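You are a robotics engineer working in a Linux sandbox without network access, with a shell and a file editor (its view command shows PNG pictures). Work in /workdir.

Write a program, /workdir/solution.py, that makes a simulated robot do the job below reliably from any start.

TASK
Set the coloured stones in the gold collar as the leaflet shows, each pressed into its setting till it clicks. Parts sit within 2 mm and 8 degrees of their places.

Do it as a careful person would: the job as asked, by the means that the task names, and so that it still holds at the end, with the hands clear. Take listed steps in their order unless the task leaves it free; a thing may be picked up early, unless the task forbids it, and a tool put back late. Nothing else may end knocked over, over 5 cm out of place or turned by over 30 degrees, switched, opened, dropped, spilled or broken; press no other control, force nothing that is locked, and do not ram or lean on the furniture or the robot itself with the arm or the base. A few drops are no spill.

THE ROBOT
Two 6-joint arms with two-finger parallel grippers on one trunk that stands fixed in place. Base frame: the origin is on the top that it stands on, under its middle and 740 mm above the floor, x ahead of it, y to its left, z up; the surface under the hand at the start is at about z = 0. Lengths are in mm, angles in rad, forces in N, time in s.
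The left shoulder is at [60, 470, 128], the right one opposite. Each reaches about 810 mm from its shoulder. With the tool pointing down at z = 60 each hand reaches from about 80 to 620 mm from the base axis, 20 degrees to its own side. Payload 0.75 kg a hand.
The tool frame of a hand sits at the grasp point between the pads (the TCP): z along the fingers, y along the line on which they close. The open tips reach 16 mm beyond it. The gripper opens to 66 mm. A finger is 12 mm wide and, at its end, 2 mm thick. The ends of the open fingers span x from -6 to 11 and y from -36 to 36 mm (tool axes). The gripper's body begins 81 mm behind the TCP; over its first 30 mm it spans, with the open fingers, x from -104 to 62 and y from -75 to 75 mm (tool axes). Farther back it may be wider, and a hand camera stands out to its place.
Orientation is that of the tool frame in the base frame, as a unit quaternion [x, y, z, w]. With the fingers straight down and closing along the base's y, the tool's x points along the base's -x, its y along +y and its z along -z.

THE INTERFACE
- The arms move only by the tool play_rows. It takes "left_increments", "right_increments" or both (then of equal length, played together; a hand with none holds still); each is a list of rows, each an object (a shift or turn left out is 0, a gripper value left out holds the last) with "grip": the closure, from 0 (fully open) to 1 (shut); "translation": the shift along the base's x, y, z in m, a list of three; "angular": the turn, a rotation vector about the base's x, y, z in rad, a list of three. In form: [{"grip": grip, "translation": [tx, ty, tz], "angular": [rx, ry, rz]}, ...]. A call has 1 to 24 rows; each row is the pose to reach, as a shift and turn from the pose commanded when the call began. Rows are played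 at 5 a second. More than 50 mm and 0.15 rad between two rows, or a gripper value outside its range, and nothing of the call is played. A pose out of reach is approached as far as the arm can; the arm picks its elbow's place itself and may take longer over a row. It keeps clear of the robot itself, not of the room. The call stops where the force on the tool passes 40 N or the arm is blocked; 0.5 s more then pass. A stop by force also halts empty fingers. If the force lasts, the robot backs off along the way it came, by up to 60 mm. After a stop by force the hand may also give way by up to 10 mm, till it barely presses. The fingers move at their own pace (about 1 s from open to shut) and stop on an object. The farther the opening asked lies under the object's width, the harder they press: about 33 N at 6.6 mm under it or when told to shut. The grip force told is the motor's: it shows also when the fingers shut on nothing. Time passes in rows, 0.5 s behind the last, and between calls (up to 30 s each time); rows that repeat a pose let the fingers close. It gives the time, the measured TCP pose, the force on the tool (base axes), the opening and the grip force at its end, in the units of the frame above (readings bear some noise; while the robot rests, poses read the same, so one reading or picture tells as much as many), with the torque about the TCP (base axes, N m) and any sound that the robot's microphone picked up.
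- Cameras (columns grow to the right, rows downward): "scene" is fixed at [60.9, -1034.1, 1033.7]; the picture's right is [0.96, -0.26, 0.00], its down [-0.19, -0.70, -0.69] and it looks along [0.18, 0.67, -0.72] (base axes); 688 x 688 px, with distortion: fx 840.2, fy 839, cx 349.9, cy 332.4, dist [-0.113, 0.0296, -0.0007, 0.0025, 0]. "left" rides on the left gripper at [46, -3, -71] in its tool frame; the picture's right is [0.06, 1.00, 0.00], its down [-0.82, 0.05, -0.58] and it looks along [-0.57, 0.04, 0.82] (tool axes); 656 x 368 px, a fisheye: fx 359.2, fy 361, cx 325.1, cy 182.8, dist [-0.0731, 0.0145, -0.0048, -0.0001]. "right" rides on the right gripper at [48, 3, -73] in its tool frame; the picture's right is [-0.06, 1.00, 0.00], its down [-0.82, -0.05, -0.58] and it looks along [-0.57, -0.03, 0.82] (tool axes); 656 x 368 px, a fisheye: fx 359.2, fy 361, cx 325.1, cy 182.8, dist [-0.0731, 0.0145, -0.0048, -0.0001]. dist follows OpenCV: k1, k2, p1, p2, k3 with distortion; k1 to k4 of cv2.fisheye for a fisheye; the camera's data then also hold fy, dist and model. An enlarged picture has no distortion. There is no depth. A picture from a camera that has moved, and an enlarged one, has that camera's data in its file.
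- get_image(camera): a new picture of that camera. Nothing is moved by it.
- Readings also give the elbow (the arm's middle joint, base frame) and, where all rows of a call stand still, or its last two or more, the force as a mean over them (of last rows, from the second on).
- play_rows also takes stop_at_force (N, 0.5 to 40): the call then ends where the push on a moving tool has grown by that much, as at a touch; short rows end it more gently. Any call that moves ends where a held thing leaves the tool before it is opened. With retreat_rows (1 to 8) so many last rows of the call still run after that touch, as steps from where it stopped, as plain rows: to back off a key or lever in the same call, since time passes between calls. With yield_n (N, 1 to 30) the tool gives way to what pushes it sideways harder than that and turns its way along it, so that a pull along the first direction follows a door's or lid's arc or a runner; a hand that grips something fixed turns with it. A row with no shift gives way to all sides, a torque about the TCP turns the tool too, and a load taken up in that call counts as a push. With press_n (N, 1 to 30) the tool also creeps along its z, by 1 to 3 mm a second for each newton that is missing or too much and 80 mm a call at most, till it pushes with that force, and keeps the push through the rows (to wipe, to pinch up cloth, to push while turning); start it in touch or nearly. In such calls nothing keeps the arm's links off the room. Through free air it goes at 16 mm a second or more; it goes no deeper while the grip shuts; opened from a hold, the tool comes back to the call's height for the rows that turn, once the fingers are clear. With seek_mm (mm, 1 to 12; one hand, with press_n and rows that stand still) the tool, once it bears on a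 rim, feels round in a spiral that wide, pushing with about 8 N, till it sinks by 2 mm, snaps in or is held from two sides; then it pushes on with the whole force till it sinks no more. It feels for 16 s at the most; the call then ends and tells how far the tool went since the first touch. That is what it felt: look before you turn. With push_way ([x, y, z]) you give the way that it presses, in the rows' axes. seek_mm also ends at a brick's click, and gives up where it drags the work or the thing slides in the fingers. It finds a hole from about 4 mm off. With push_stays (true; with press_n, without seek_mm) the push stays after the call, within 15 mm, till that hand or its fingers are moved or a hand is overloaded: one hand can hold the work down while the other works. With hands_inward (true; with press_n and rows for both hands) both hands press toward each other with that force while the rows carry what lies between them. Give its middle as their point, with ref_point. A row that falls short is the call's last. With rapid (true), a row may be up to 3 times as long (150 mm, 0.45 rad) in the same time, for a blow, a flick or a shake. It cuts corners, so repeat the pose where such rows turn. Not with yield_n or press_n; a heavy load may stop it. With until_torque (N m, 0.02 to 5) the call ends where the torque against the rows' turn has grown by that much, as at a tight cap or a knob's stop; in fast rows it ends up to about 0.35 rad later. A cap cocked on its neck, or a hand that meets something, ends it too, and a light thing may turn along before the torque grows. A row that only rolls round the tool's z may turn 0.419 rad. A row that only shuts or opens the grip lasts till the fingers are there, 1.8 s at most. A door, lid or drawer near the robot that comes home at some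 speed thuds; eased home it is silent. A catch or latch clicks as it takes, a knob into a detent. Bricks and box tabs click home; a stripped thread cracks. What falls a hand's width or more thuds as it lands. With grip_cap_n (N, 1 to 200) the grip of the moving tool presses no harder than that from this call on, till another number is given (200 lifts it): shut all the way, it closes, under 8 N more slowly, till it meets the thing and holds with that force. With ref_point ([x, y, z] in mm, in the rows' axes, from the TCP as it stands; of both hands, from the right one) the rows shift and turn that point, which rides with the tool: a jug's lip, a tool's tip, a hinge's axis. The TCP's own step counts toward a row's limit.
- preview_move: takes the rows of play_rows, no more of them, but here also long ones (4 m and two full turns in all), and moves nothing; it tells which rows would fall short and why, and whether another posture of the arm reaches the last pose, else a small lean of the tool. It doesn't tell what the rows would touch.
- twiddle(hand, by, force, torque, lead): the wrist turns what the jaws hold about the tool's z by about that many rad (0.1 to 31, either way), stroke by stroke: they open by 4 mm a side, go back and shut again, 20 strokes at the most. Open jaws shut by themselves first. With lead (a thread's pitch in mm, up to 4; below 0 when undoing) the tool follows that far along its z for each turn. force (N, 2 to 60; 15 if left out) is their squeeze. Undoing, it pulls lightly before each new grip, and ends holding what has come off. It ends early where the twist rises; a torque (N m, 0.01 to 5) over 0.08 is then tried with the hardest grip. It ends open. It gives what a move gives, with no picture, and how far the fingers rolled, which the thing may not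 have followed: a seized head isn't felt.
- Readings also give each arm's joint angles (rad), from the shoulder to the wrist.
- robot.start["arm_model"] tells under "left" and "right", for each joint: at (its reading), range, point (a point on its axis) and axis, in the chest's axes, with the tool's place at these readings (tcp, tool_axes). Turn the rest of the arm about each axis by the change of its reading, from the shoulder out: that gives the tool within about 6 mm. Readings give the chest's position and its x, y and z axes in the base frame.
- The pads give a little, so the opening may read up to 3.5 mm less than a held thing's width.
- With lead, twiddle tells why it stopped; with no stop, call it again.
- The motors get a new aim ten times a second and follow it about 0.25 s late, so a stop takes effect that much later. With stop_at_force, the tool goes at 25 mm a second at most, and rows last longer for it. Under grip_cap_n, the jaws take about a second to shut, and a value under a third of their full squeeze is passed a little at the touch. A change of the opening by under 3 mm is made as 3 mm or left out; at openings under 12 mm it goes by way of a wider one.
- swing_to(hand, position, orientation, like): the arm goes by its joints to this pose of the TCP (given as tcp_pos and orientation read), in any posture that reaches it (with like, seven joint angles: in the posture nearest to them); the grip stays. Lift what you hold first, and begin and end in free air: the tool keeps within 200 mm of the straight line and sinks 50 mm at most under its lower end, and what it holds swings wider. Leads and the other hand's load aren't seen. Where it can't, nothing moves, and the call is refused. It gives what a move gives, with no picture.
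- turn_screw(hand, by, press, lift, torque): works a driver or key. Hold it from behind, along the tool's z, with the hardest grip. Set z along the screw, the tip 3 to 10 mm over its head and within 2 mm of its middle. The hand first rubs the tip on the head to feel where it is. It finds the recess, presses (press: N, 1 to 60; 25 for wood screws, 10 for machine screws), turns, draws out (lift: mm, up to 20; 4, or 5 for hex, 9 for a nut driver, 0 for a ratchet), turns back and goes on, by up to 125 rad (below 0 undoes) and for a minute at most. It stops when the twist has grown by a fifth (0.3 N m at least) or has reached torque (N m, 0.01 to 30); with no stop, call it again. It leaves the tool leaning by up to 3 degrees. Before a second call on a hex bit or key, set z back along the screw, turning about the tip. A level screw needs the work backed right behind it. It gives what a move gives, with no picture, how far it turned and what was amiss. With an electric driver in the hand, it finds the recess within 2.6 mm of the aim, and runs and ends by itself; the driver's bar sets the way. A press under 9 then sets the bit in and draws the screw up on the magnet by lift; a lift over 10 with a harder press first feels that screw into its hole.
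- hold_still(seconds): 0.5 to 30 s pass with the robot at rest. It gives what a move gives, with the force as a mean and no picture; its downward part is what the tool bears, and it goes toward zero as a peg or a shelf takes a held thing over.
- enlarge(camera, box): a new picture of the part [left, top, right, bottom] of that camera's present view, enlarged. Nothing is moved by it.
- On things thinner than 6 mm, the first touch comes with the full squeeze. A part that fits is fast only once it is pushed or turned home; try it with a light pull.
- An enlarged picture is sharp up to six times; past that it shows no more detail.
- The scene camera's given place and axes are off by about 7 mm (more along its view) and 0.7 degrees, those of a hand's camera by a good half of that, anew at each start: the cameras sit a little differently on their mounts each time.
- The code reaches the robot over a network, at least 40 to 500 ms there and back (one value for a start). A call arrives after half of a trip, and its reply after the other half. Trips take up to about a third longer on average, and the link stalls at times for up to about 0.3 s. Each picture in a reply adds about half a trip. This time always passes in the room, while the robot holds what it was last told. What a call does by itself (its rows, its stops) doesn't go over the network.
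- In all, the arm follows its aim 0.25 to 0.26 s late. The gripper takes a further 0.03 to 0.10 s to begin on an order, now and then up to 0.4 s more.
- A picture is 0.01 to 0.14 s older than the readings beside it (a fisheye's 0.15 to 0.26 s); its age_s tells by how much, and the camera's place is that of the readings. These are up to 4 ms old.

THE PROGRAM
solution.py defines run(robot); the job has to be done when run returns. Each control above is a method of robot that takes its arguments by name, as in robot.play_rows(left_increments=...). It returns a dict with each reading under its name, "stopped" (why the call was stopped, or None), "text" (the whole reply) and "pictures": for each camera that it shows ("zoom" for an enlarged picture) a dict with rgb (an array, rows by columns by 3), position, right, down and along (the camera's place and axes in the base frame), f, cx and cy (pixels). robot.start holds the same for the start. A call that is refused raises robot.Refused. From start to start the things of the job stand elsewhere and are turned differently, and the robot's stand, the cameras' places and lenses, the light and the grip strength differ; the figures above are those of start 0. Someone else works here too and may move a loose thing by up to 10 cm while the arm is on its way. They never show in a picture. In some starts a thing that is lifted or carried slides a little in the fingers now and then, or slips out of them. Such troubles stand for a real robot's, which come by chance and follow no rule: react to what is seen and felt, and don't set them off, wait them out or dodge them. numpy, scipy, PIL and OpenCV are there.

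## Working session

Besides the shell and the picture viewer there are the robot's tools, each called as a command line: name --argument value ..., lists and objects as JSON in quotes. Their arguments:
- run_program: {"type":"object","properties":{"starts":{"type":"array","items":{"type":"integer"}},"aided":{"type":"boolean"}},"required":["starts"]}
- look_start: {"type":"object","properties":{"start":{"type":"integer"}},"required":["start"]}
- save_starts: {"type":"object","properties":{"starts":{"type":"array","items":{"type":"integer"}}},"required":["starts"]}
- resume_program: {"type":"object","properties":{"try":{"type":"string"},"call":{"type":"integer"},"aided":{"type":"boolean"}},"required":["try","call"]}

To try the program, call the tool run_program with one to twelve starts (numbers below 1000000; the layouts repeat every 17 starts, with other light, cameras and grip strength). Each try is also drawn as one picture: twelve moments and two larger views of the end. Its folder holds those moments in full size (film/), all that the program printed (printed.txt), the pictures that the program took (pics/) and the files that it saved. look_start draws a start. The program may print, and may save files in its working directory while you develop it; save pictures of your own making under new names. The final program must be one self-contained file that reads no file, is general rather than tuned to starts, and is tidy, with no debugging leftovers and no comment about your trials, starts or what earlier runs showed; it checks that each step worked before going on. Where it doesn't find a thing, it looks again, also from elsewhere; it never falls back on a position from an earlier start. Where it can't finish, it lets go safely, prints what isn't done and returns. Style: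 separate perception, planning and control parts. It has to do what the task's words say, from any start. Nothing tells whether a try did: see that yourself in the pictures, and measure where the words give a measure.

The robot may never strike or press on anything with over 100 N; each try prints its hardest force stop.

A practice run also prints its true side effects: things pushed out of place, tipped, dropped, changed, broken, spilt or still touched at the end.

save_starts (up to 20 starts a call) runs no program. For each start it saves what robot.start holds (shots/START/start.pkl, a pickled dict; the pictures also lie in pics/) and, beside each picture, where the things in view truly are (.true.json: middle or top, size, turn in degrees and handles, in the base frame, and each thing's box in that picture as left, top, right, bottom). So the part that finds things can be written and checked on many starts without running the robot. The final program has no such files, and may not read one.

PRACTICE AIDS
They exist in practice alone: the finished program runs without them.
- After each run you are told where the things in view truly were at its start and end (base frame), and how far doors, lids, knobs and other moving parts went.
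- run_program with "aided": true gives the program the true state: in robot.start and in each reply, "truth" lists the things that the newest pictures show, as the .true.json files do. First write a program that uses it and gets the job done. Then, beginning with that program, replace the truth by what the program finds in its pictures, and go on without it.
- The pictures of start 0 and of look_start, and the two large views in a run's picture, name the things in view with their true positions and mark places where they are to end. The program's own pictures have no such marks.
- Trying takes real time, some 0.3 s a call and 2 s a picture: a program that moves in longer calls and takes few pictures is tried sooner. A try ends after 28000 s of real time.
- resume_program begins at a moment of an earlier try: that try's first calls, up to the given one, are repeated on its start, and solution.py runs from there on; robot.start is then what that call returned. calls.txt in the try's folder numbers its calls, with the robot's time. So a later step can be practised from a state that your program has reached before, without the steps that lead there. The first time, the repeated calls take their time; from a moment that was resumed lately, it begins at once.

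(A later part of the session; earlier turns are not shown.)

View /workdir/runs/002_start3/pics/000_scene.png

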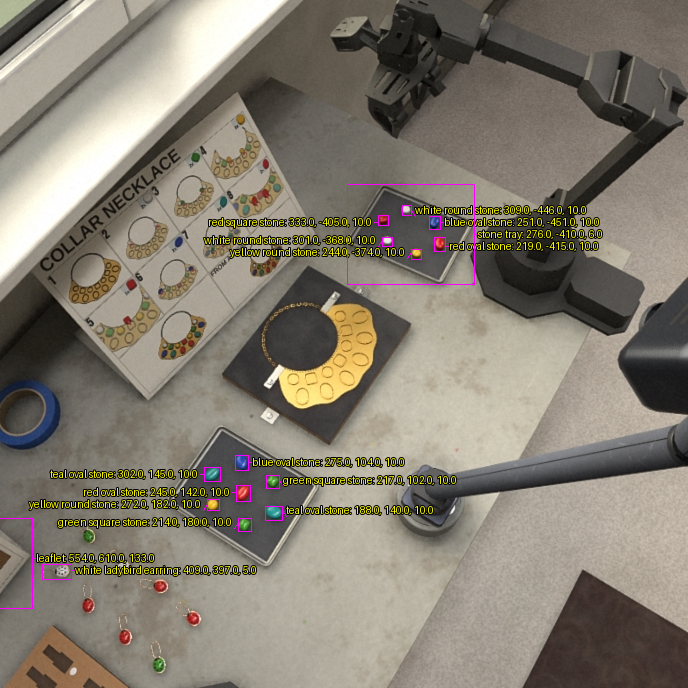

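```bash
cd /workdir; python3 -c "
import json,pickle,numpy as np
for s in range(17):
    T={}
    for c in ['scene','left','right']:
        for t in json.load(open(f'shots/{s}/pics/000_{c}.true.json'))['things']:
            T[(t['name'],tuple(t['centre']))]=t
    print(s,' | '.join(f\"{k[0][:-6]} {int(k[1][0])},{int(k[1][1])},{int(t['yaw'])}\" for k,t in sorted(T.items(),key=lambda kv:kv[0][1][1]) if k[0].endswith('stone')))
"; ls runs runs/*
```

```text
0 white round 308,-474,62 | blue oval 250,-464,0 | red square 342,-441,-58 | red oval 230,-421,22 | white round 321,-398,-91 | yellow round 264,-388,-22 | blue oval 197,56,52 | green square 140,66,75 | teal oval 231,90,-29 | red oval 175,100,-11 | teal oval 119,110,-89 | yellow round 211,133,17 | green square 153,143,80
1 white round 258,-379,46 | red square 300,-356,-73 | blue oval 206,-355,-15 | white round 292,-309,-107 | red oval 197,-307,6 | yellow round 239,-284,-37 | green square 377,129,89 | blue oval 434,133,66 | teal oval 346,166,-75 | red oval 403,170,3 | teal oval 460,174,-15 | green square 371,206,94 | yellow round 429,211,31
2 white round 321,-401,59 | blue oval 265,-388,-3 | red square 357,-369,-60 | red oval 246,-344,19 | white round 338,-325,-94 | yellow round 282,-312,-24 | green square 299,149,116 | teal oval 255,168,-48 | blue oval 348,178,93 | red oval 304,197,29 | green square 259,216,121 | teal oval 353,226,11 | yellow round 309,246,58
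3 blue oval 251,-451,15 | white round 309,-446,77 | red oval 219,-415,37 | red square 333,-405,-42 | yellow round 244,-374,-6 | white round 301,-368,-76 | green square 217,102,88 | blue oval 275,104,64 | teal oval 188,140,-77 | red oval 245,142,1 | teal oval 302,145,-17 | green square 214,180,92 | yellow round 272,182,30
4 white round 350,-394,65 | blue oval 292,-387,3 | red square 382,-358,-55 | red oval 269,-345,25 | white round 359,-316,-88 | yellow round 301,-309,-18 | blue oval 261,163,37 | teal oval 303,186,-44 | green square 208,187,61 | red oval 251,210,-26 | yellow round 294,234,3 | teal oval 199,234,-104 | green square 241,258,65
5 blue oval 304,-378,41 | red oval 260,-359,63 | white round 354,-348,103 | yellow round 264,-311,20 | red square 357,-300,-16 | white round 313,-281,-50 | blue oval 313,131,44 | green square 258,149,68 | teal oval 352,160,-37 | red oval 297,177,-19 | teal oval 243,195,-97 | yellow round 337,205,10 | green square 282,223,72
6 blue oval 287,-375,11 | white round 345,-374,72 | red oval 258,-336,33 | red square 372,-334,-47 | yellow round 286,-297,-11 | white round 344,-296,-80 | green square 314,153,92 | blue oval 372,160,69 | teal oval 282,188,-72 | red oval 338,195,6 | teal oval 395,202,-12 | green square 305,231,97 | yellow round 362,238,34
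7 blue oval 258,-367,17 | white round 315,-360,79 | red oval 225,-332,39 | red square 338,-317,-40 | yellow round 248,-290,-4 | white round 305,-282,-74 | blue oval 421,157,59 | green square 363,159,82 | teal oval 451,194,-22 | red oval 394,197,-4 | teal oval 337,200,-82 | yellow round 425,234,25 | green square 367,237,87
8 white round 251,-371,54 | blue oval 195,-354,-7 | red square 289,-342,-65 | red oval 180,-308,15 | white round 274,-297,-98 | yellow round 218,-279,-29 | blue oval 378,151,30 | teal oval 423,169,-52 | green square 329,182,53 | red oval 375,199,-34 | yellow round 420,217,-5 | teal oval 327,230,-111 | green square 371,248,57
9 white round 187,-334,56 | blue oval 131,-319,-6 | red square 225,-304,-63 | red oval 115,-274,16 | white round 208,-259,-97 | yellow round 152,-244,-27 | blue oval 322,153,34 | teal oval 365,174,-47 | green square 270,181,57 | red oval 314,201,-29 | yellow round 358,222,-1 | teal oval 264,228,-107 | green square 307,249,62
10 white round 282,-361,58 | blue oval 225,-348,-4 | red square 318,-330,-61 | red oval 207,-303,18 | white round 300,-286,-95 | yellow round 244,-272,-25 | blue oval 283,151,52 | green square 226,161,75 | teal oval 318,184,-30 | red oval 262,194,-12 | teal oval 206,205,-89 | yellow round 297,227,17 | green square 240,238,79
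11 white round 279,-351,64 | blue oval 221,-344,3 | red square 312,-316,-55 | red oval 199,-302,24 | white round 289,-274,-89 | yellow round 232,-267,-19 | green square 181,163,120 | teal oval 136,179,-44 | blue oval 228,196,97 | red oval 182,212,34 | green square 136,227,125 | teal oval 229,244,15 | yellow round 184,260,62
12 blue oval 254,-464,12 | white round 312,-461,74 | red oval 224,-426,34 | red square 338,-421,-45 | yellow round 250,-386,-9 | white round 308,-383,-79 | green square 156,25,101 | blue oval 212,40,77 | teal oval 118,55,-64 | red oval 173,70,14 | teal oval 228,85,-4 | green square 135,100,105 | yellow round 191,115,43
13 blue oval 216,-362,18 | white round 274,-354,79 | red oval 184,-327,39 | red square 297,-312,-40 | yellow round 206,-284,-4 | white round 264,-277,-74 | green square 262,180,93 | blue oval 319,188,70 | teal oval 229,214,-71 | red oval 285,222,7 | teal oval 341,230,-12 | green square 251,257,98 | yellow round 308,265,35
14 blue oval 242,-367,21 | white round 299,-357,82 | red oval 207,-334,43 | red square 319,-313,-37 | yellow round 227,-291,-1 | white round 284,-280,-70 | green square 180,124,92 | blue oval 237,131,69 | teal oval 148,160,-72 | red oval 204,166,5 | teal oval 261,173,-13 | green square 171,202,96 | yellow round 228,209,34
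15 blue oval 267,-389,42 | red oval 223,-371,64 | white round 316,-358,104 | yellow round 226,-323,21 | red square 319,-310,-16 | white round 275,-292,-49 | blue oval 327,176,57 | green square 269,180,81 | teal oval 358,212,-24 | red oval 301,217,-6 | teal oval 244,222,-84 | yellow round 333,254,23 | green square 275,258,85
16 white round 281,-381,72 | blue oval 223,-381,10 | red square 309,-342,-48 | red oval 195,-342,32 | white round 281,-303,-81 | yellow round 223,-303,-12 | green square 204,171,87 | blue oval 262,173,63 | teal oval 175,209,-78 | red oval 232,211,0 | teal oval 289,212,-18 | green square 202,249,91 | yellow round 260,251,29
runs:
002_start3

runs/002_start3:
pics
```

```bash
cd /workdir; cat > solution.py <<'EOF'
import numpy as np, json
def run(robot):
    if 'truth' in robot.start:
        for t in robot.start['truth']: print(t)
    for box in ([90,110,240,260],[200,100,350,250],[130,200,280,350],[230,170,380,320],[220,340,420,500]):
        r=robot.enlarge(camera='scene',box=box)
        print(r['text'], {k:(v if k!='rgb' else v.shape) for k,v in r['pictures']['zoom'].items()})
    r=robot.play_rows(right_increments=[{"translation":[0,0.04*i,0]} for i in range(1,6)])
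    print(r['text'], list(r['pictures']), list(r))
    r=robot.get_image(camera='right')
    print(r['text'], list(r['pictures']))
    r=robot.enlarge(camera='right',box=[200,0,450,140])
    print(r['text'], {k:(v if k!='rgb' else v.shape) for k,v in r['pictures']['zoom'].items()})
    r=robot.preview_move(left_increments=[{"translation":[-0.15,-0.5,-0.25]},{"translation":[-0.15,-0.56,-0.25]},{"translation":[-0.15,-0.6,-0.25]}])
    print(r)
    if 'truth' in r:
        for t in r['truth']: print(t)
EOF
```

```text
(no output)
```

run_program --starts '[2]' --aided true

```text
start 2: the program ran to its end; ended at 6 s after 9 calls; force stops 0; side effects: none; picture: runs/003_start2/film.png
truly, at the start (base frame, mm): white round stone middle [338.0, -325.0, 10.0], turned -94.0 degrees; green square stone middle [259.0, 216.0, 10.0], turned 121.0 degrees; yellow round stone middle [309.0, 246.0, 10.0], turned 58.0 degrees; red square stone middle [357.0, -369.0, 10.0], turned -60.0 degrees; yellow round stone middle [282.0, -312.0, 10.0], turned -24.0 degrees; green square stone middle [299.0, 149.0, 10.0], turned 116.0 degrees; white round stone middle [321.0, -401.0, 10.0], turned 59.0 degrees; blue oval stone middle [348.0, 178.0, 10.0], turned 93.0 degrees; teal oval stone middle [353.0, 226.0, 10.0], turned 11.0 degrees; red oval stone middle [304.0, 197.0, 10.0], turned 29.0 degrees; red oval stone middle [246.0, -344.0, 10.0], turned 19.0 degrees; teal oval stone middle [255.0, 168.0, 10.0], turned -48.0 degrees; blue oval stone middle [265.0, -388.0, 10.0], turned -3.0 degrees; white ladybird earring middle [409.0, 447.0, 5.0], turned -48.0 degrees; red ladybird earring middle [344.0, 446.0, 5.0], turned -132.0 degrees; green ladybird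 earring middle [412.0, 373.0, 5.0], turned -109.0 degrees
truly, at the end (base frame, mm): white round stone middle [338.0, -325.0, 10.0], turned -94.0 degrees; green square stone middle [259.0, 216.0, 10.0], turned 121.0 degrees; yellow round stone middle [309.0, 246.0, 10.0], turned 58.0 degrees; red square stone middle [357.0, -369.0, 10.0], turned -60.0 degrees; yellow round stone middle [282.0, -312.0, 10.0], turned -24.0 degrees; green square stone middle [299.0, 149.0, 10.0], turned 116.0 degrees; white round stone middle [321.0, -401.0, 10.0], turned 59.0 degrees; blue oval stone middle [348.0, 178.0, 10.0], turned 93.0 degrees; teal oval stone middle [353.0, 226.0, 10.0], turned 11.0 degrees; red oval stone middle [304.0, 197.0, 10.0], turned 29.0 degrees; red oval stone middle [246.0, -344.0, 10.0], turned 19.0 degrees; teal oval stone middle [255.0, 168.0, 10.0], turned -48.0 degrees; blue oval stone middle [265.0, -388.0, 10.0], turned -3.0 degrees; white ladybird earring middle [409.0, 447.0, 5.0], turned -48.0 degrees; red ladybird earring middle [344.0, 446.0, 5.0], turned -132.0 degrees; green ladybird earring middle [412.0, 373.0, 5.0], turned -109.0 degrees
, 10.0], 'yaw': -132.0, 'tilt': 0, 'foot_top_z': [0.0, 10.0]}, {'name': 'green ladybird earring', 'centre': [412.0, 373.0, 5.0], 'size': [18.0, 44.0, 10.0], 'yaw': -109.0, 'tilt': 0, 'foot_top_z': [0.0, 10.0]}], 'pictures': {}}
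{'name': 'white round stone', 'centre': [338.0, -325.0, 10.0], 'size': [16.0, 16.0, 12.0], 'yaw': -94.0, 'tilt': 0, 'foot_top_z': [4.0, 16.0]}
{'name': 'green square stone', 'centre': [259.0, 216.0, 10.0], 'size': [16.0, 16.0, 12.0], 'yaw': 121.0, 'tilt': 0, 'foot_top_z': [4.0, 16.0]}
{'name': 'yellow round stone', 'centre': [309.0, 246.0, 10.0], 'size': [16.0, 16.0, 12.0], 'yaw': 58.0, 'tilt': 0, 'foot_top_z': [4.0, 16.0]}
{'name': 'red square stone', 'centre': [357.0, -369.0, 10.0], 'size': [16.0, 16.0, 12.0], 'yaw': -60.0, 'tilt': 0, 'foot_top_z': [4.0, 16.0]}
{'name': 'yellow round stone', 'centre': [282.0, -312.0, 10.0], 'size': [16.0, 16.0, 12.0], 'yaw': -24.0, 'tilt': 0, 'foot_top_z': [4.0, 16.0]}
{'name': 'green square stone', 'centre': [299.0, 149.0, 10.0], 'size': [16.0, 16.0, 12.0], 'yaw': 116.0, 'tilt': 0, 'foot_top_z': [4.0, 16.0]}
{'name': 'white round stone', 'centre': [321.0, -401.0, 10.0], 'size': [16.0, 16.0, 12.0], 'yaw': 59.0, 'tilt': 0, 'foot_top_z': [4.0, 16.0]}
{'name': 'blue oval stone', 'centre': [348.0, 178.0, 10.0], 'size': [18.0, 25.0, 12.0], 'yaw': 93.0, 'tilt': 0, 'foot_top_z': [4.0, 16.0]}
{'name': 'teal oval stone', 'centre': [353.0, 226.0, 10.0], 'size': [18.0, 25.0, 12.0], 'yaw': 11.0, 'tilt': 0, 'foot_top_z': [4.0, 16.0]}
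{'name': 'red oval stone', 'centre': [304.0, 197.0, 10.0], 'size': [18.0, 25.0, 12.0], 'yaw': 29.0, 'tilt': 0, 'foot_top_z': [4.0, 16.0]}
{'name': 'red oval stone', 'centre': [246.0, -344.0, 10.0], 'size': [18.0, 25.0, 12.0], 'yaw': 19.0, 'tilt': 0, 'foot_top_z': [4.0, 16.0]}
{'name': 'teal oval stone', 'centre': [255.0, 168.0, 10.0], 'size': [18.0, 25.0, 12.0], 'yaw': -48.0, 'tilt': 0, 'foot_top_z': [4.0, 16.0]}
{'name': 'blue oval stone', 'centre': [265.0, -388.0, 10.0], 'size': [18.0, 25.0, 12.0], 'yaw': -3.0, 'tilt': 0, 'foot_top_z': [4.0, 16.0]}
{'name': 'white ladybird earring', 'centre': [409.0, 447.0, 5.0], 'size': [18.0, 44.0, 10.0], 'yaw': -48.0, 'tilt': 0, 'foot_top_z': [0.0, 10.0]}
{'name': 'red ladybird earring', 'centre': [344.0, 446.0, 5.0], 'size': [18.0, 44.0, 10.0], 'yaw': -132.0, 'tilt': 0, 'foot_top_z': [0.0, 10.0]}
{'name': 'green ladybird earring', 'centre': [412.0, 373.0, 5.0], 'size': [18.0, 44.0, 10.0], 'yaw': -109.0, 'tilt': 0, 'foot_top_z': [0.0, 10.0]}
```

```bash
cd /workdir; ls runs/003_start2 runs/003_start2/*/; cat runs/003_start2/calls.txt; grep -v "^{'name'" runs/003_start2/printed.txt | cut -c1-900
```

```text
runs/003_start2:
calls.txt
film
film.png
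pics
printed.txt
solution.py

runs/003_start2/film/:
00_0s.png
01_0s.png
02_0s.png
03_5s.png
04_5s.png
05_5s.png
06_5s.png
07_5s.png
08_5s.png
09_6s.png
10_6s.png
11_6s.png

runs/003_start2/pics/:
000_left.json
000_left.png
000_right.json
000_right.png
000_scene.json
000_scene.png
001_zoom.json
001_zoom.png
002_zoom.json
002_zoom.png
003_zoom.json
003_zoom.png
004_zoom.json
004_zoom.png
005_zoom.json
005_zoom.png
007_right.json
007_right.png
008_zoom.json
008_zoom.png
1 0.2 s enlarge
2 0.7 s enlarge
3 1.3 s enlarge
4 1.8 s enlarge
5 2.2 s enlarge
6 4.2 s play_rows
7 4.5 s get_image
8 4.9 s enlarge
9 5.4 s preview_move
4.43 times; it has an f, cx and cy of its own {'position': array([-283.9,  565.8,  752.2]), 'right': array([-0.7809, -0.6247,  0.    ]), 'down': array([-0.3599,  0.4498, -0.8174]), 'along': array([ 0.5107, -0.6383, -0.576 ]), 'f': 3660.7, 'cx': 1176.0, 'cy': 1007.8, 'age_s': 0.096, 'rgb': (688, 688, 3)}
4.49 times; it has an f, cx and cy of its own {'position': array([-283.9,  565.8,  752.2]), 'right': array([-0.7809, -0.6247,  0.    ]), 'down': array([-0.3599,  0.4498, -0.8174]), 'along': array([ 0.5107, -0.6383, -0.576 ]), 'f': 3714.4, 'cx': 685.3, 'cy': 1058.7, 'age_s': 0.094, 'rgb': (688, 688, 3)}
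4.51 times; it has an f, cx and cy of its own {'position': array([-283.9,  565.8,  752.2]), 'right': array([-0.7809, -0.6247,  0.    ]), 'down': array([-0.3599,  0.4498, -0.8174]), 'along': array([ 0.5107, -0.6383, -0.576 ]), 'f': 3727.1, 'cx': 1003.5, 'cy': 605.8, 'age_s': 0.115, 'rgb': (688, 688, 3)}
4.55 times; it has an f, cx and cy of its own {'position': array([-283.9,  565.8,  752.2]), 'right': array([-0.7809, -0.6247,  0.    ]), 'down': array([-0.3599,  0.4498, -0.8174]), 'along': array([ 0.5107, -0.6383, -0.576 ]), 'f': 3761.1, 'cx': 550.3, 'cy': 744.4, 'age_s': 0.094, 'rgb': (688, 688, 3)}
3.41 times; it has an f, cx and cy of its own {'position': array([-283.9,  565.8,  752.2]), 'right': array([-0.7809, -0.6247,  0.    ]), 'down': array([-0.3599,  0.4498, -0.8174]), 'along': array([ 0.5107, -0.6383, -0.576 ]), 'f': 2823.2, 'cx': 447.7, 'cy': 41.9, 'age_s': 0.109, 'rgb': (688, 688, 3)}
time: 4.2
left_tcp_pos: [395.1, 469.9, 204.6]
left_orientation: [0.0, 1.0, 0.003, -0.004]
left_contact_force: [2.2, 0.8, 0.0]
left_ft_torque: [-0.03, 0.1, 0.01]
left_opening: 65.9
left_grasp_force: 0.0
left_joint angles: [0.003, -0.07, 0.0, 1.731, -0.005, 1.489, 0.002]
left_elbow: [97.9, 469.9, 431.2]
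right_tcp_pos: [337.9, -278.4, 326.0]
right_orientation: [0.001, 1.0, -0.003, -0.003]
right_contact_force: [-6.6, -5.7, -9.1]
right_ft_torque: [0.08, -0.17, 0.02]
right_opening: 65.9
right_grasp_force: 0.0
right_joint angles: [0.604, -0.016, 0.0, 1.257, -0.002, 1.908, 0.604]
right_elbow: [104.8, -439.0, 429.0]
right joints allow a turn about the tool's z of: [2.443, -3.665]
chest position: [-0.2, 0.0, 128.1]
chest axes: [[1.0, 0.0, 0.0], [0.0, 1.0, 0.0], [0.0, 0.0, 1.0]] [] ['stopped', 'text', 'time', 'left_tcp_pos', 'left_orientation', 'left_contact_force', 'left_ft_torque', 'left_opening', 'left_grasp_force', 'left_joint angles', 'left_elbow', 'right_tcp_pos', 'right_orientation', 'right_contact_force', 'right_ft_torque', 'right_opening', 'right_grasp_force', 'right_joint angles', 'right_elbow', "right joints allow a turn about the tool's z of", 'chest position', 'chest axes', 'truth', 'pictures']
taken ['right']
2.20 times; it has an f, cx and cy of its own {'position': array([ 289.6, -273.3,  399.8]), 'right': array([ 0.0602,  0.9982, -0.004 ]), 'down': array([ 0.8191, -0.0471,  0.5717]), 'along': array([ 0.5705, -0.0377, -0.8204]), 'f': 792.0, 'cx': 328.2, 'cy': 613.7, 'age_s': 0.154, 'rgb': (656, 656, 3)}
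{'stopped': None, 'text': 'left hand would fall short: row 3 (row 3: joint 2 at its end (1 is at the shoulder); short by 29.0 mm and 0.0 rad; no clear posture reaches the last pose from here; it does with the tool turned by [-0.524, 0.0, 0.0] rad about the base axes)', 'left hand would fall short': 'row 3 (row 3: joint 2 at its end (1 is at the shoulder); short by 29.0 mm and 0.0 rad; no clear posture reaches the last pose from here; it does with the tool turned by [-0.524, 0.0, 0.0] rad about the base axes)', 'truth': [{'name': 'white round stone', 'centre': [338.0, -325.0, 10.0], 'size': [16.0, 16.0, 12.0], 'yaw': -94.0, 'tilt': 0, 'foot_top_z': [4.0, 16.0]}, {'name': 'green square stone', 'centre': [259.0, 216.0, 10.0], 'size': [16.0, 16.0, 12.0], 'yaw': 121.0, 'tilt': 0, 'foot_top_z': [4.0, 16.0]}, {'name': 'yellow round stone', 'centre': [309.0, 246.0, 10.0], 'size': [16.0, 16.0, 12
```

```bash
cd /workdir; cat > mont.py <<'EOF'
import sys
from PIL import Image, ImageDraw
def mont(files,out,cols=3,size=None):
    ims=[Image.open(f).convert('RGB') for f in files]
    if size: ims=[i.resize((size,int(i.height*size/i.width)),Image.LANCZOS) for i in ims]
    w=max(i.width for i in ims);h=max(i.height for i in ims)
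    W=Image.new('RGB',(w*min(cols,len(ims)),h*((len(ims)+cols-1)//cols)))
    for k,(i,f) in enumerate(zip(ims,files)):
        ImageDraw.Draw(i).text((4,4),f.split('/')[-1],fill=(255,0,255))
        W.paste(i,(w*(k%cols),h*(k//cols)))
    W.save(out)
if __name__=='__main__':
    mont(sys.argv[4:],sys.argv[1],int(sys.argv[2]),int(sys.argv[3]) or None)
EOF
python3 mont.py tmp/a.png 3 0 runs/003_start2/pics/00[1-5]_zoom.png runs/003_start2/pics/007_right.png
```

```text
(no output)
```

View /workdir/tmp/a.png

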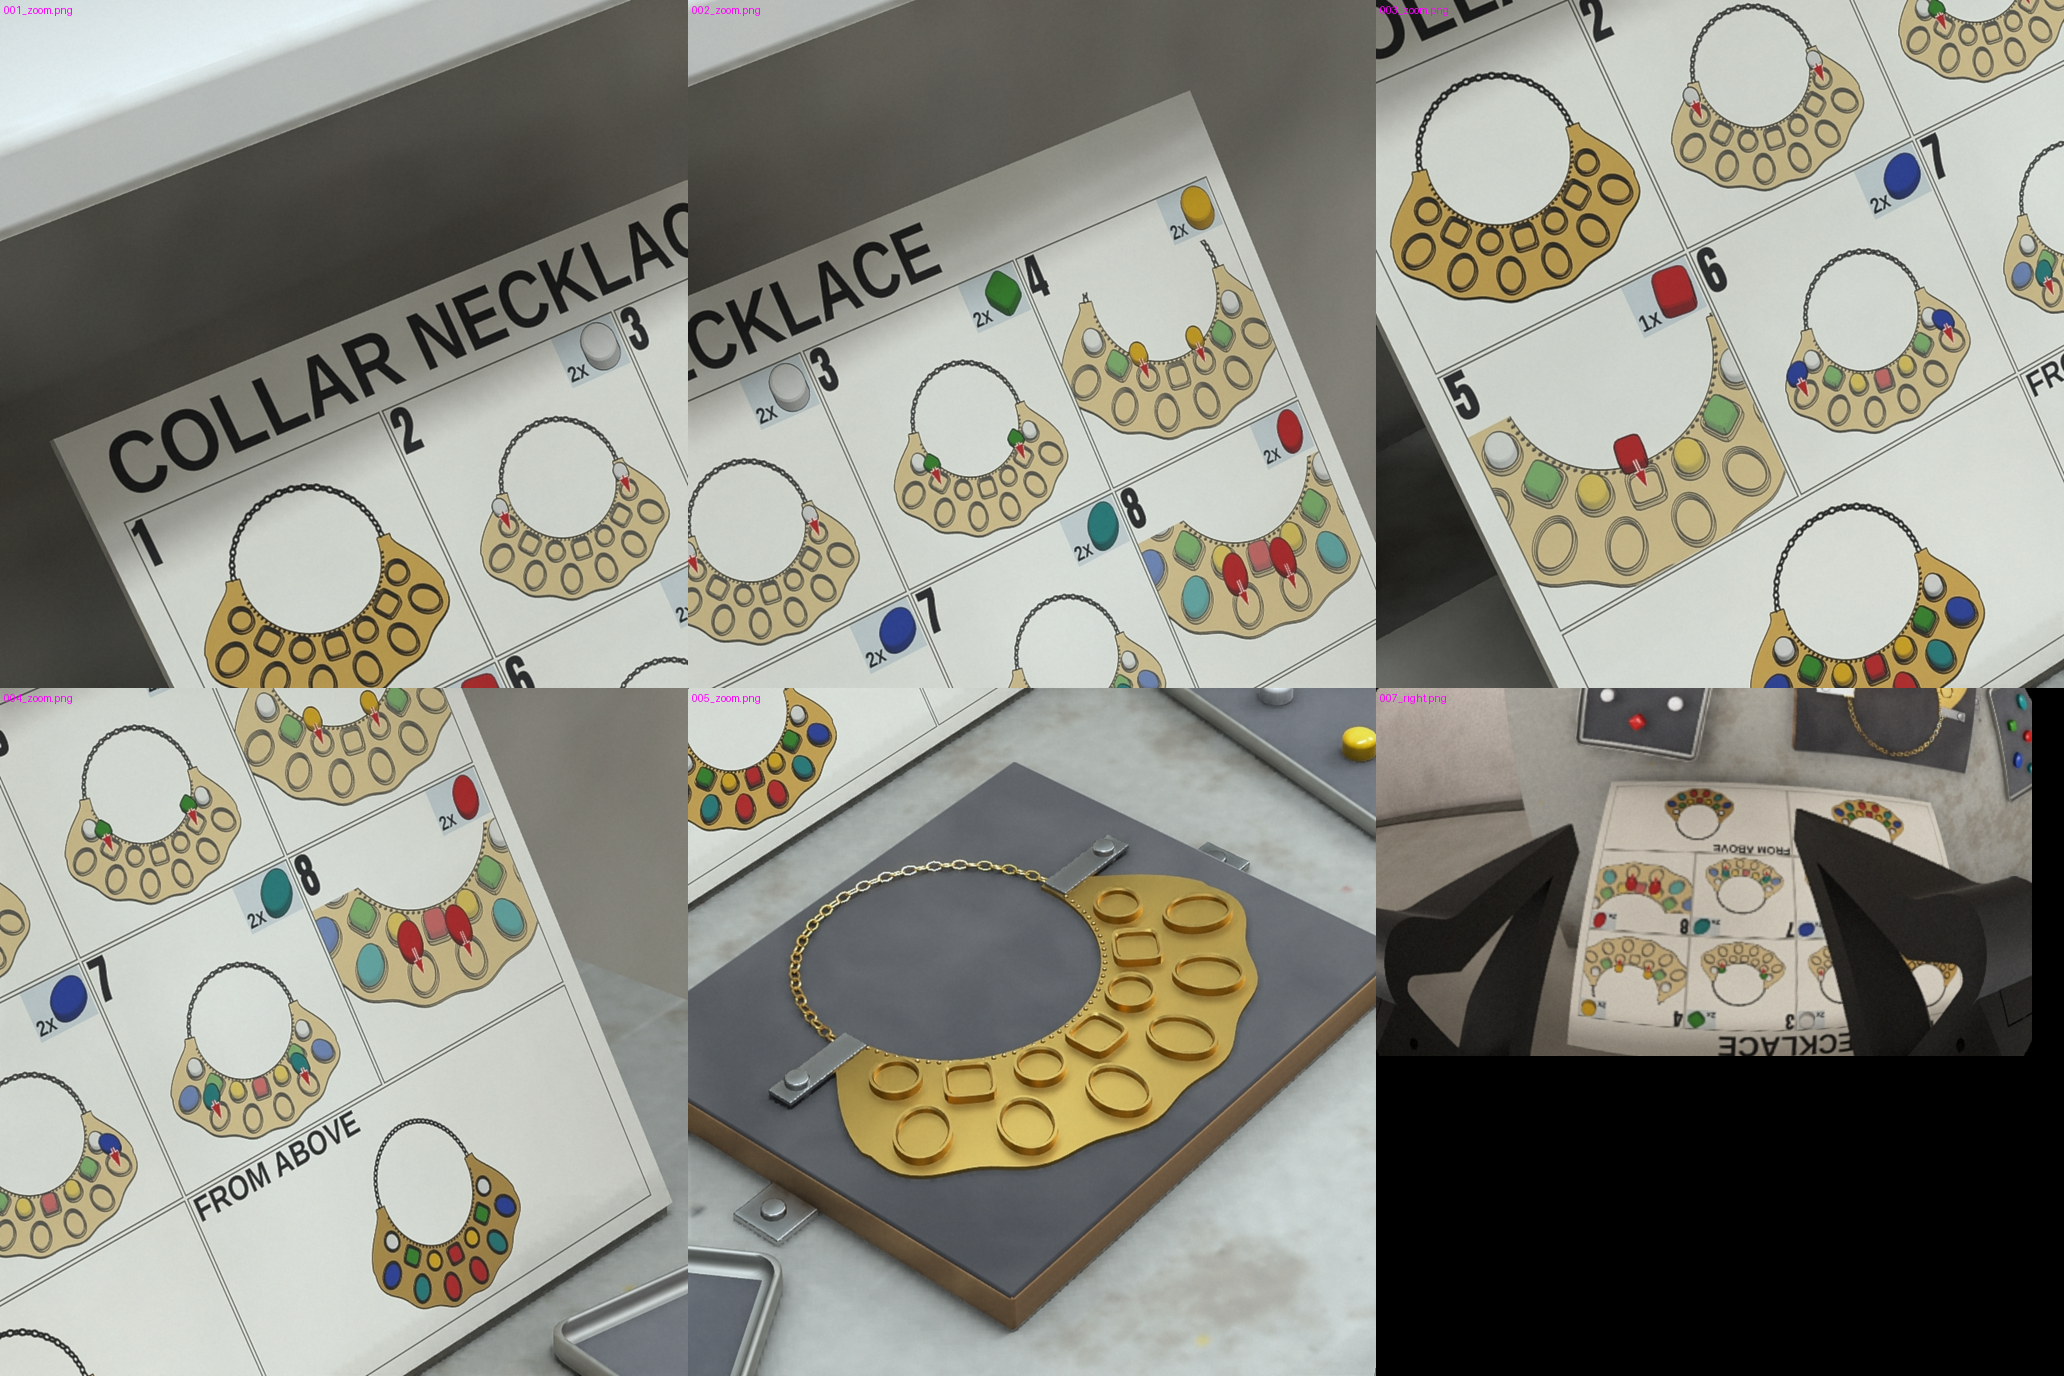

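```bash
cd /workdir; cat > camlib.py <<'EOF'
import numpy as np, cv2, json, pickle
from PIL import Image
class Cam:
    def __init__(s,p):
        s.rgb=p.get('rgb'); s.pos=np.array(p['position'],float)
        R=np.array([p['right'],p['down'],p['along']],float).T
        u,_,vt=np.linalg.svd(R); s.R=u@vt
        s.K=np.array([[p['f'],0,p['cx']],[0,p.get('fy',p['f']),p['cy']],[0,0,1.]])
        s.model=p.get('model','pin'); s.dist=np.array(p.get('dist',[0]*5),float)
    def proj_c(s,P):
        P=np.asarray(P,float); x=P[...,0]/P[...,2]; y=P[...,1]/P[...,2]
        if s.model=='fisheye':
            r=np.hypot(x,y)+1e-12; t=np.arctan(r); k=s.dist
            g=t*(1+k[0]*t**2+k[1]*t**4+k[2]*t**6+k[3]*t**8)/r; x=x*g;y=y*g
        elif s.model=='radial':
            k1,k2,p1,p2,k3=s.dist; r2=x*x+y*y; g=1+k1*r2+k2*r2**2+k3*r2**3
            x,y=x*g+2*p1*x*y+p2*(r2+2*x*x), y*g+p1*(r2+2*y*y)+2*p2*x*y
        return np.stack([s.K[0,0]*x+s.K[0,2],s.K[1,1]*y+s.K[1,2]],-1)
    def proj(s,P): return s.proj_c((np.asarray(P,float)-s.pos)@s.R)
    def ray_c(s,uv):
        uv=np.asarray(uv,float).reshape(-1,1,2)
        n=cv2.fisheye.undistortPoints(uv,s.K,s.dist[:4]) if s.model=='fisheye' else cv2.undistortPoints(uv,s.K,s.dist)
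        n=n.reshape(-1,2); return np.c_[n,np.ones(len(n))]
    def plane(s,uv,z):
        d=s.ray_c(uv)@s.R.T; return s.pos+d*((z-s.pos[2])/d[:,2])[:,None]
    def top(s,x0,x1,y0,y1,z,res):
        xs=np.arange(x1,x0,-res); ys=np.arange(y1,y0,-res)
        X,Y=np.meshgrid(xs,ys,indexing='ij'); uv=s.proj(np.stack([X,Y,np.full_like(X,z)],-1)).astype(np.float32)
        return cv2.remap(s.rgb,uv[...,0],uv[...,1],cv2.INTER_LINEAR)
def load(path):
    p=json.load(open(path[:-4]+'.json')); p['rgb']=np.array(Image.open(path).convert('RGB')); return Cam(p)
EOF
python3 -c "
from camlib import *
out=[]
for s in range(17):
    c=load(f'shots/{s}/pics/000_scene.png')
    t=c.top(0.,600.,-560.,340.,20,1.8).copy()
    px=lambda x,y:(int((340-y)/1.8),int((600-x)/1.8))
    for sy in (470,-470):
        cv2.circle(t,px(60,sy),int(590/1.8),(255,0,0),1); cv2.circle(t,px(60,sy),int(540/1.8),(0,255,0),1)
    cv2.putText(t,str(s),(5,20),0,0.7,(255,255,0),2)
    out.append(t)
out+= [out[0]*0]*3
Image.fromarray(np.vstack([np.hstack(out[i*4:i*4+4]) for i in range(5)])).save('tmp/a.png')
"
```

```text
(no output)
```

View /workdir/tmp/a.png

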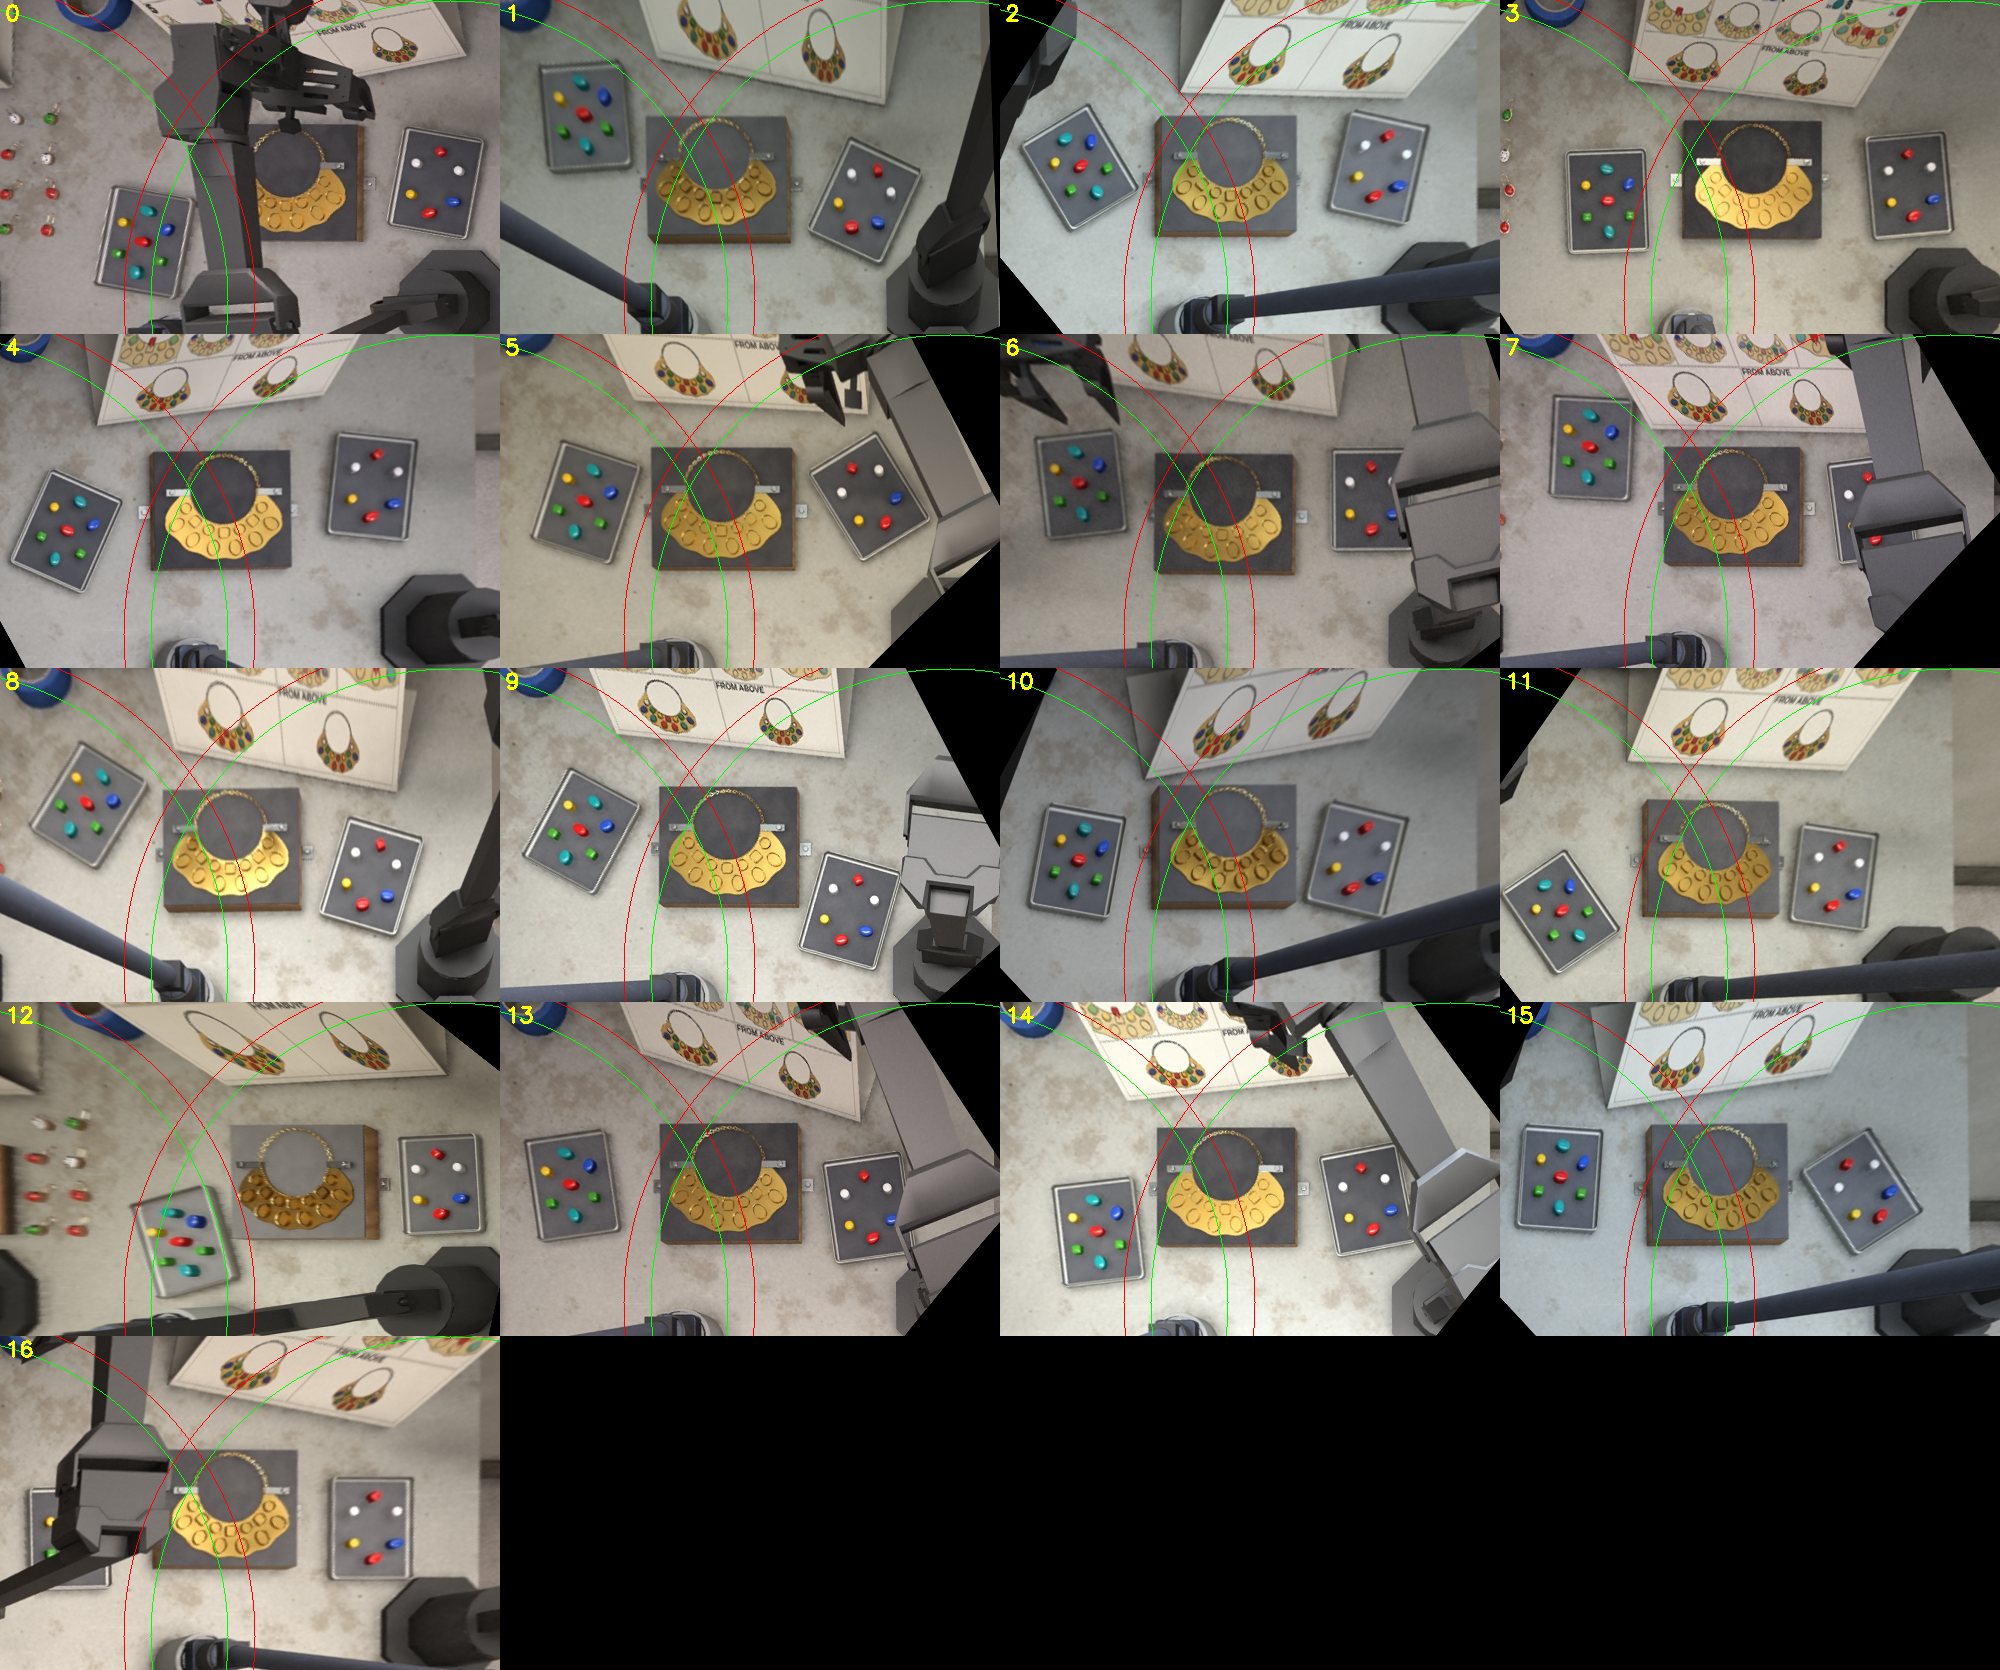

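```bash
cd /workdir; cat > exlib.py <<'EOF'
import numpy as np, json, pickle
from scipy.spatial.transform import Rotation as Rot
DOWN=np.diag([-1.,1,-1])
def down(yaw): return Rot.from_euler('z',yaw,degrees=True).as_matrix()@DOWN
LOG=[]
class Arm:
    def __init__(s,robot,side):
        s.robot=robot;s.side=side;s.r=robot.start
        s.p=s.pos.copy();s.R=s.rot.copy()
    @property
    def pos(s): return np.array(s.r[s.side+'_tcp_pos'])
    @property
    def rot(s): return Rot.from_quat(s.r[s.side+'_orientation']).as_matrix()
    @property
    def force(s): return np.array(s.r[s.side+'_contact_force'])
    def play(s,poses,grip=None,**kw):
        rows=[]
        for p,R in poses:
            row={'translation':((p-s.p)/1000).tolist(),'angular':Rot.from_matrix(R@s.R.T).as_rotvec().tolist()}
            if grip is not None: row['grip']=grip
            rows.append(row)
        s.r=s.robot.play_rows(**{s.side+'_increments':rows},**kw)
        s.p,s.R=poses[-1][0].copy(),poses[-1][1].copy()
        return s.r
    def go(s,p,R=None,step=30,hold=2,**kw):
        p=np.array(p,float); R=s.R if R is None else R
        rv=Rot.from_matrix(R@s.R.T).as_rotvec()
        n=int(max(1,np.ceil(np.linalg.norm(p-s.p)/step),np.ceil(np.linalg.norm(rv)/0.14)))
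        P=[(s.p+(p-s.p)*k/n,Rot.from_rotvec(rv*k/n).as_matrix()@s.R) for k in range(1,n+1)]+[(p,R)]*hold
        for i in range(0,len(P),24): s.play(P[i:i+24],**kw)
        return s.r
    def show(s,tag=''):
        print(tag,'cmd',s.p.round(1),'err',(s.pos-s.p).round(1),'rot',np.degrees(Rot.from_matrix(s.rot@s.R.T).as_rotvec()).round(2),'F',s.force,'open',s.r[s.side+'_opening'],s.r[s.side+'_grasp_force'],'q',s.r[s.side+'_joint angles'],s.r['stopped'],{k:v for k,v in s.r.items() if k not in BASE})
    def pic(s,tag,box=None):
        r=s.robot.get_image(camera=s.side) if box is None else s.robot.enlarge(camera=s.side,box=box)
        p=list(r['pictures'].values())[0]
        LOG.append(dict(tag=tag,side=s.side,pic=p,read={k:v for k,v in s.r.items() if k!='pictures'},cmd=(s.p.copy(),s.R.copy()),truth=r.get('truth')))
        return p
BASE={'stopped','text','time','truth','pictures','chest position','chest axes','arm_model'}|{f'{a}_{b}' for a in('left','right') for b in ('tcp_pos','orientation','contact_force','ft_torque','opening','grasp_force','joint angles','elbow')}|{f"{a} joints allow a turn about the tool's z of" for a in ('left','right')}
def dump(): pickle.dump(LOG,open('log.pkl','wb'))
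EOF
cat > ex1.py <<'EOF'
def run(robot):
    import os; print(os.getcwd(), os.path.exists('/workdir/camlib.py'))
    a=Arm(robot,'right')
    a.go([280,-300,200],down(0)); a.show()
    for p,yaw in [([270,-340,120],0),([300,-350,70],0),([250,-70,200],0),([250,-70,130],0),([250,-70,80],0),([250,-110,80],-30),([250,-30,80],30),([240,-70,110],90),([240,-70,110],170),([240,-70,110],90),([240,-70,110],0),([240,-70,110],-80),([250,-70,60],0)]:
        a.go(p,down(yaw)); a.show()
        a.pic('full'); a.pic('zoom',[128,0,528,368])
    a.go(a.p,grip=0.75,hold=5); a.show()
    a.pic('full'); a.pic('zoom',[128,0,528,368]); a.pic('zoom',[0,0,656,368]); a.pic('zoom',[228,20,428,220])
    for d in [(1,0,0)]*5+[(-1,0,0)]*10+[(1,0,0)]*5+[(0,1,0)]*5+[(0,-1,0)]*10+[(0,1,0)]*5+[(0,0,1)]*8+[(0,0,-1)]*12:
        a.go(a.p+d); a.show(str(d))
    dump()
EOF
cat exlib.py ex1.py > solution.py
```

```text
(no output)
```

run_program --starts '[2]' --aided true

```text
start 2: the program ran to its end; ended at 139 s after 105 calls; force stops 0; side effects: none; picture: runs/004_start2/film.png
truly, at the start (base frame, mm): white round stone middle [338.0, -325.0, 10.0], turned -94.0 degrees; green square stone middle [259.0, 216.0, 10.0], turned 121.0 degrees; yellow round stone middle [309.0, 246.0, 10.0], turned 58.0 degrees; red square stone middle [357.0, -369.0, 10.0], turned -60.0 degrees; yellow round stone middle [282.0, -312.0, 10.0], turned -24.0 degrees; green square stone middle [299.0, 149.0, 10.0], turned 116.0 degrees; white round stone middle [321.0, -401.0, 10.0], turned 59.0 degrees; blue oval stone middle [348.0, 178.0, 10.0], turned 93.0 degrees; teal oval stone middle [353.0, 226.0, 10.0], turned 11.0 degrees; red oval stone middle [304.0, 197.0, 10.0],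 turned 29.0 degrees; red oval stone middle [246.0, -344.0, 10.0], turned 19.0 degrees; teal oval stone middle [255.0, 168.0, 10.0], turned -48.0 degrees; blue oval stone middle [265.0, -388.0, 10.0], turned -3.0 degrees; white ladybird earring middle [409.0, 447.0, 5.0], turned -48.0 degrees; red ladybird earring middle [344.0, 446.0, 5.0], turned -132.0 degrees; green ladybird earring middle [412.0, 373.0, 5.0], turned -109.0 degrees
truly, at the end (base frame, mm): white round stone middle [338.0, -325.0, 10.0], turned -94.0 degrees; green square stone middle [259.0, 216.0, 10.0], turned 121.0 degrees; yellow round stone middle [309.0, 246.0, 10.0], turned 58.0 degrees; red square stone middle [357.0, -369.0, 10.0], turned -60.0 degrees; yellow round stone middle [282.0, -312.0, 10.0], turned -24.0 degrees; green square stone middle [299.0, 149.0, 10.0], turned 116.0 degrees; white round stone middle [321.0, -401.0, 10.0], turned 59.0 degrees; blue oval stone middle [348.0, 178.0, 10.0], turned 93.0 degrees; teal oval stone middle [353.0, 226.0, 10.0], turned 11.0 degrees; red oval stone middle [304.0, 197.0, 10.0], turned 29.0 degrees; red oval stone middle [246.0, -344.0, 10.0], turned 19.0 degrees; teal oval stone middle [255.0, 168.0, 10.0], turned -48.0 degrees; blue oval stone middle [265.0, -388.0, 10.0], turned -3.0 degrees; white ladybird earring middle [409.0, 447.0, 5.0], turned -48.0 degrees; red ladybird earring middle [344.0, 446.0, 5.0], turned -132.0 degrees; green ladybird earring middle [412.0, 373.0, 5.0], turned -109.0 degrees
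.05], 'right_mean force': [0.02, -0.84, -1.38]}
(0, 0, -1) cmd [250. -70.  65.] err [-2.4 -3.6 -7.1] rot [-1.49 -0.11  0.23] F [ 0.6 -0.2  0.1] open 16.3 0.1 q [1.134, 0.394, 0.0, 1.604, -0.012, 1.168, 1.136] None {'left_mean force': [-0.02, 0.02, 0.2], 'right_mean force': [0.08, 0.07, -0.53]}
(0, 0, -1) cmd [250. -70.  64.] err [-2.4 -3.4 -5.9] rot [-1.49 -0.11  0.23] F [-0.4 -0.5  0.2] open 16.3 0.1 q [1.134, 0.394, 0.0, 1.604, -0.012, 1.166, 1.136] None {'left_mean force': [0.27, -0.12, -0.04], 'right_mean force': [0.14, -0.54, -0.65]}
(0, 0, -1) cmd [250. -70.  63.] err [-2.4 -2.5 -5. ] rot [-1.26 -0.23  0.23] F [ 1.2 -0.2  0.9] open 16.3 0.0 q [1.134, 0.394, 0.0, 1.604, -0.012, 1.162, 1.136] None {'left_mean force': [-0.1, 0.07, 0.08], 'right_mean force': [0.75, 0.84, 0.76]}
(0, 0, -1) cmd [250. -70.  62.] err [-2.  -1.9 -4.1] rot [-1.15 -0.34  0.23] F [1.7 3.1 1.2] open 16.3 0.0 q [1.134, 0.394, 0.0, 1.604, -0.012, 1.159, 1.136] None {'left_mean force': [0.06, -0.24, 0.07], 'right_mean force': [1.39, 3.16, 1.26]}
(0, 0, -1) cmd [250. -70.  61.] err [-1.8 -1.7 -3.3] rot [-1.03 -0.34  0.23] F [0.3 1.1 1. ] open 16.3 0.1 q [1.134, 0.394, 0.0, 1.604, -0.012, 1.157, 1.136] None {'left_mean force': [-0.03, -0.24, 0.17], 'right_mean force': [0.29, 1.47, 1.59]}
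(0, 0, -1) cmd [250. -70.  60.] err [-1.6 -1.  -2.5] rot [-0.8  -0.46  0.23] F [1.6 4.6 1.9] open 16.3 0.1 q [1.134, 0.394, 0.0, 1.606, -0.012, 1.152, 1.136] None {'left_mean force': [0.0, -0.15, 0.08], 'right_mean force': [2.24, 4.25, 2.16]}
(0, 0, -1) cmd [250. -70.  59.] err [-1.5 -0.8 -1.9] rot [-0.69 -0.34  0.23] F [0.9 2.4 2.5] open 16.3 0.0 q [1.134, 0.394, 0.0, 1.606, -0.012, 1.148, 1.136] None {'left_mean force': [-0.21, -0.16, 0.03], 'right_mean force': [1.24, 2.93, 2.3]}
(0, 0, -1) cmd [250. -70.  58.] err [-1.5 -0.9 -1. ] rot [-0.8  -0.34  0.23] F [0.6 0.2 2.3] open 16.3 0.0 q [1.134, 0.396, 0.0, 1.606, -0.012, 1.148, 1.136] None {'left_mean force': [0.25, -0.09, -0.28], 'right_mean force': [0.83, 1.41, 2.7]}
(0, 0, -1) cmd [250. -70.  57.] err [-1.3 -0.4 -0.3] rot [-0.57 -0.57  0.23] F [1.  1.6 2.5] open 16.3 0.1 q [1.134, 0.396, 0.0, 1.607, -0.012, 1.145, 1.136] None {'left_mean force': [-0.35, 0.22, -0.07], 'right_mean force': [0.65, 1.38, 3.12]}
(0, 0, -1) cmd [250. -70.  56.] err [-1.2 -0.1 -0.1] rot [-0.46 -0.57  0.23] F [2.1 3.1 4.9] open 16.3 0.0 q [1.134, 0.396, 0.0, 1.609, -0.012, 1.141, 1.136] None {'left_mean force': [0.03, -0.13, 0.15], 'right_mean force': [0.88, 2.44, 3.14]}
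```

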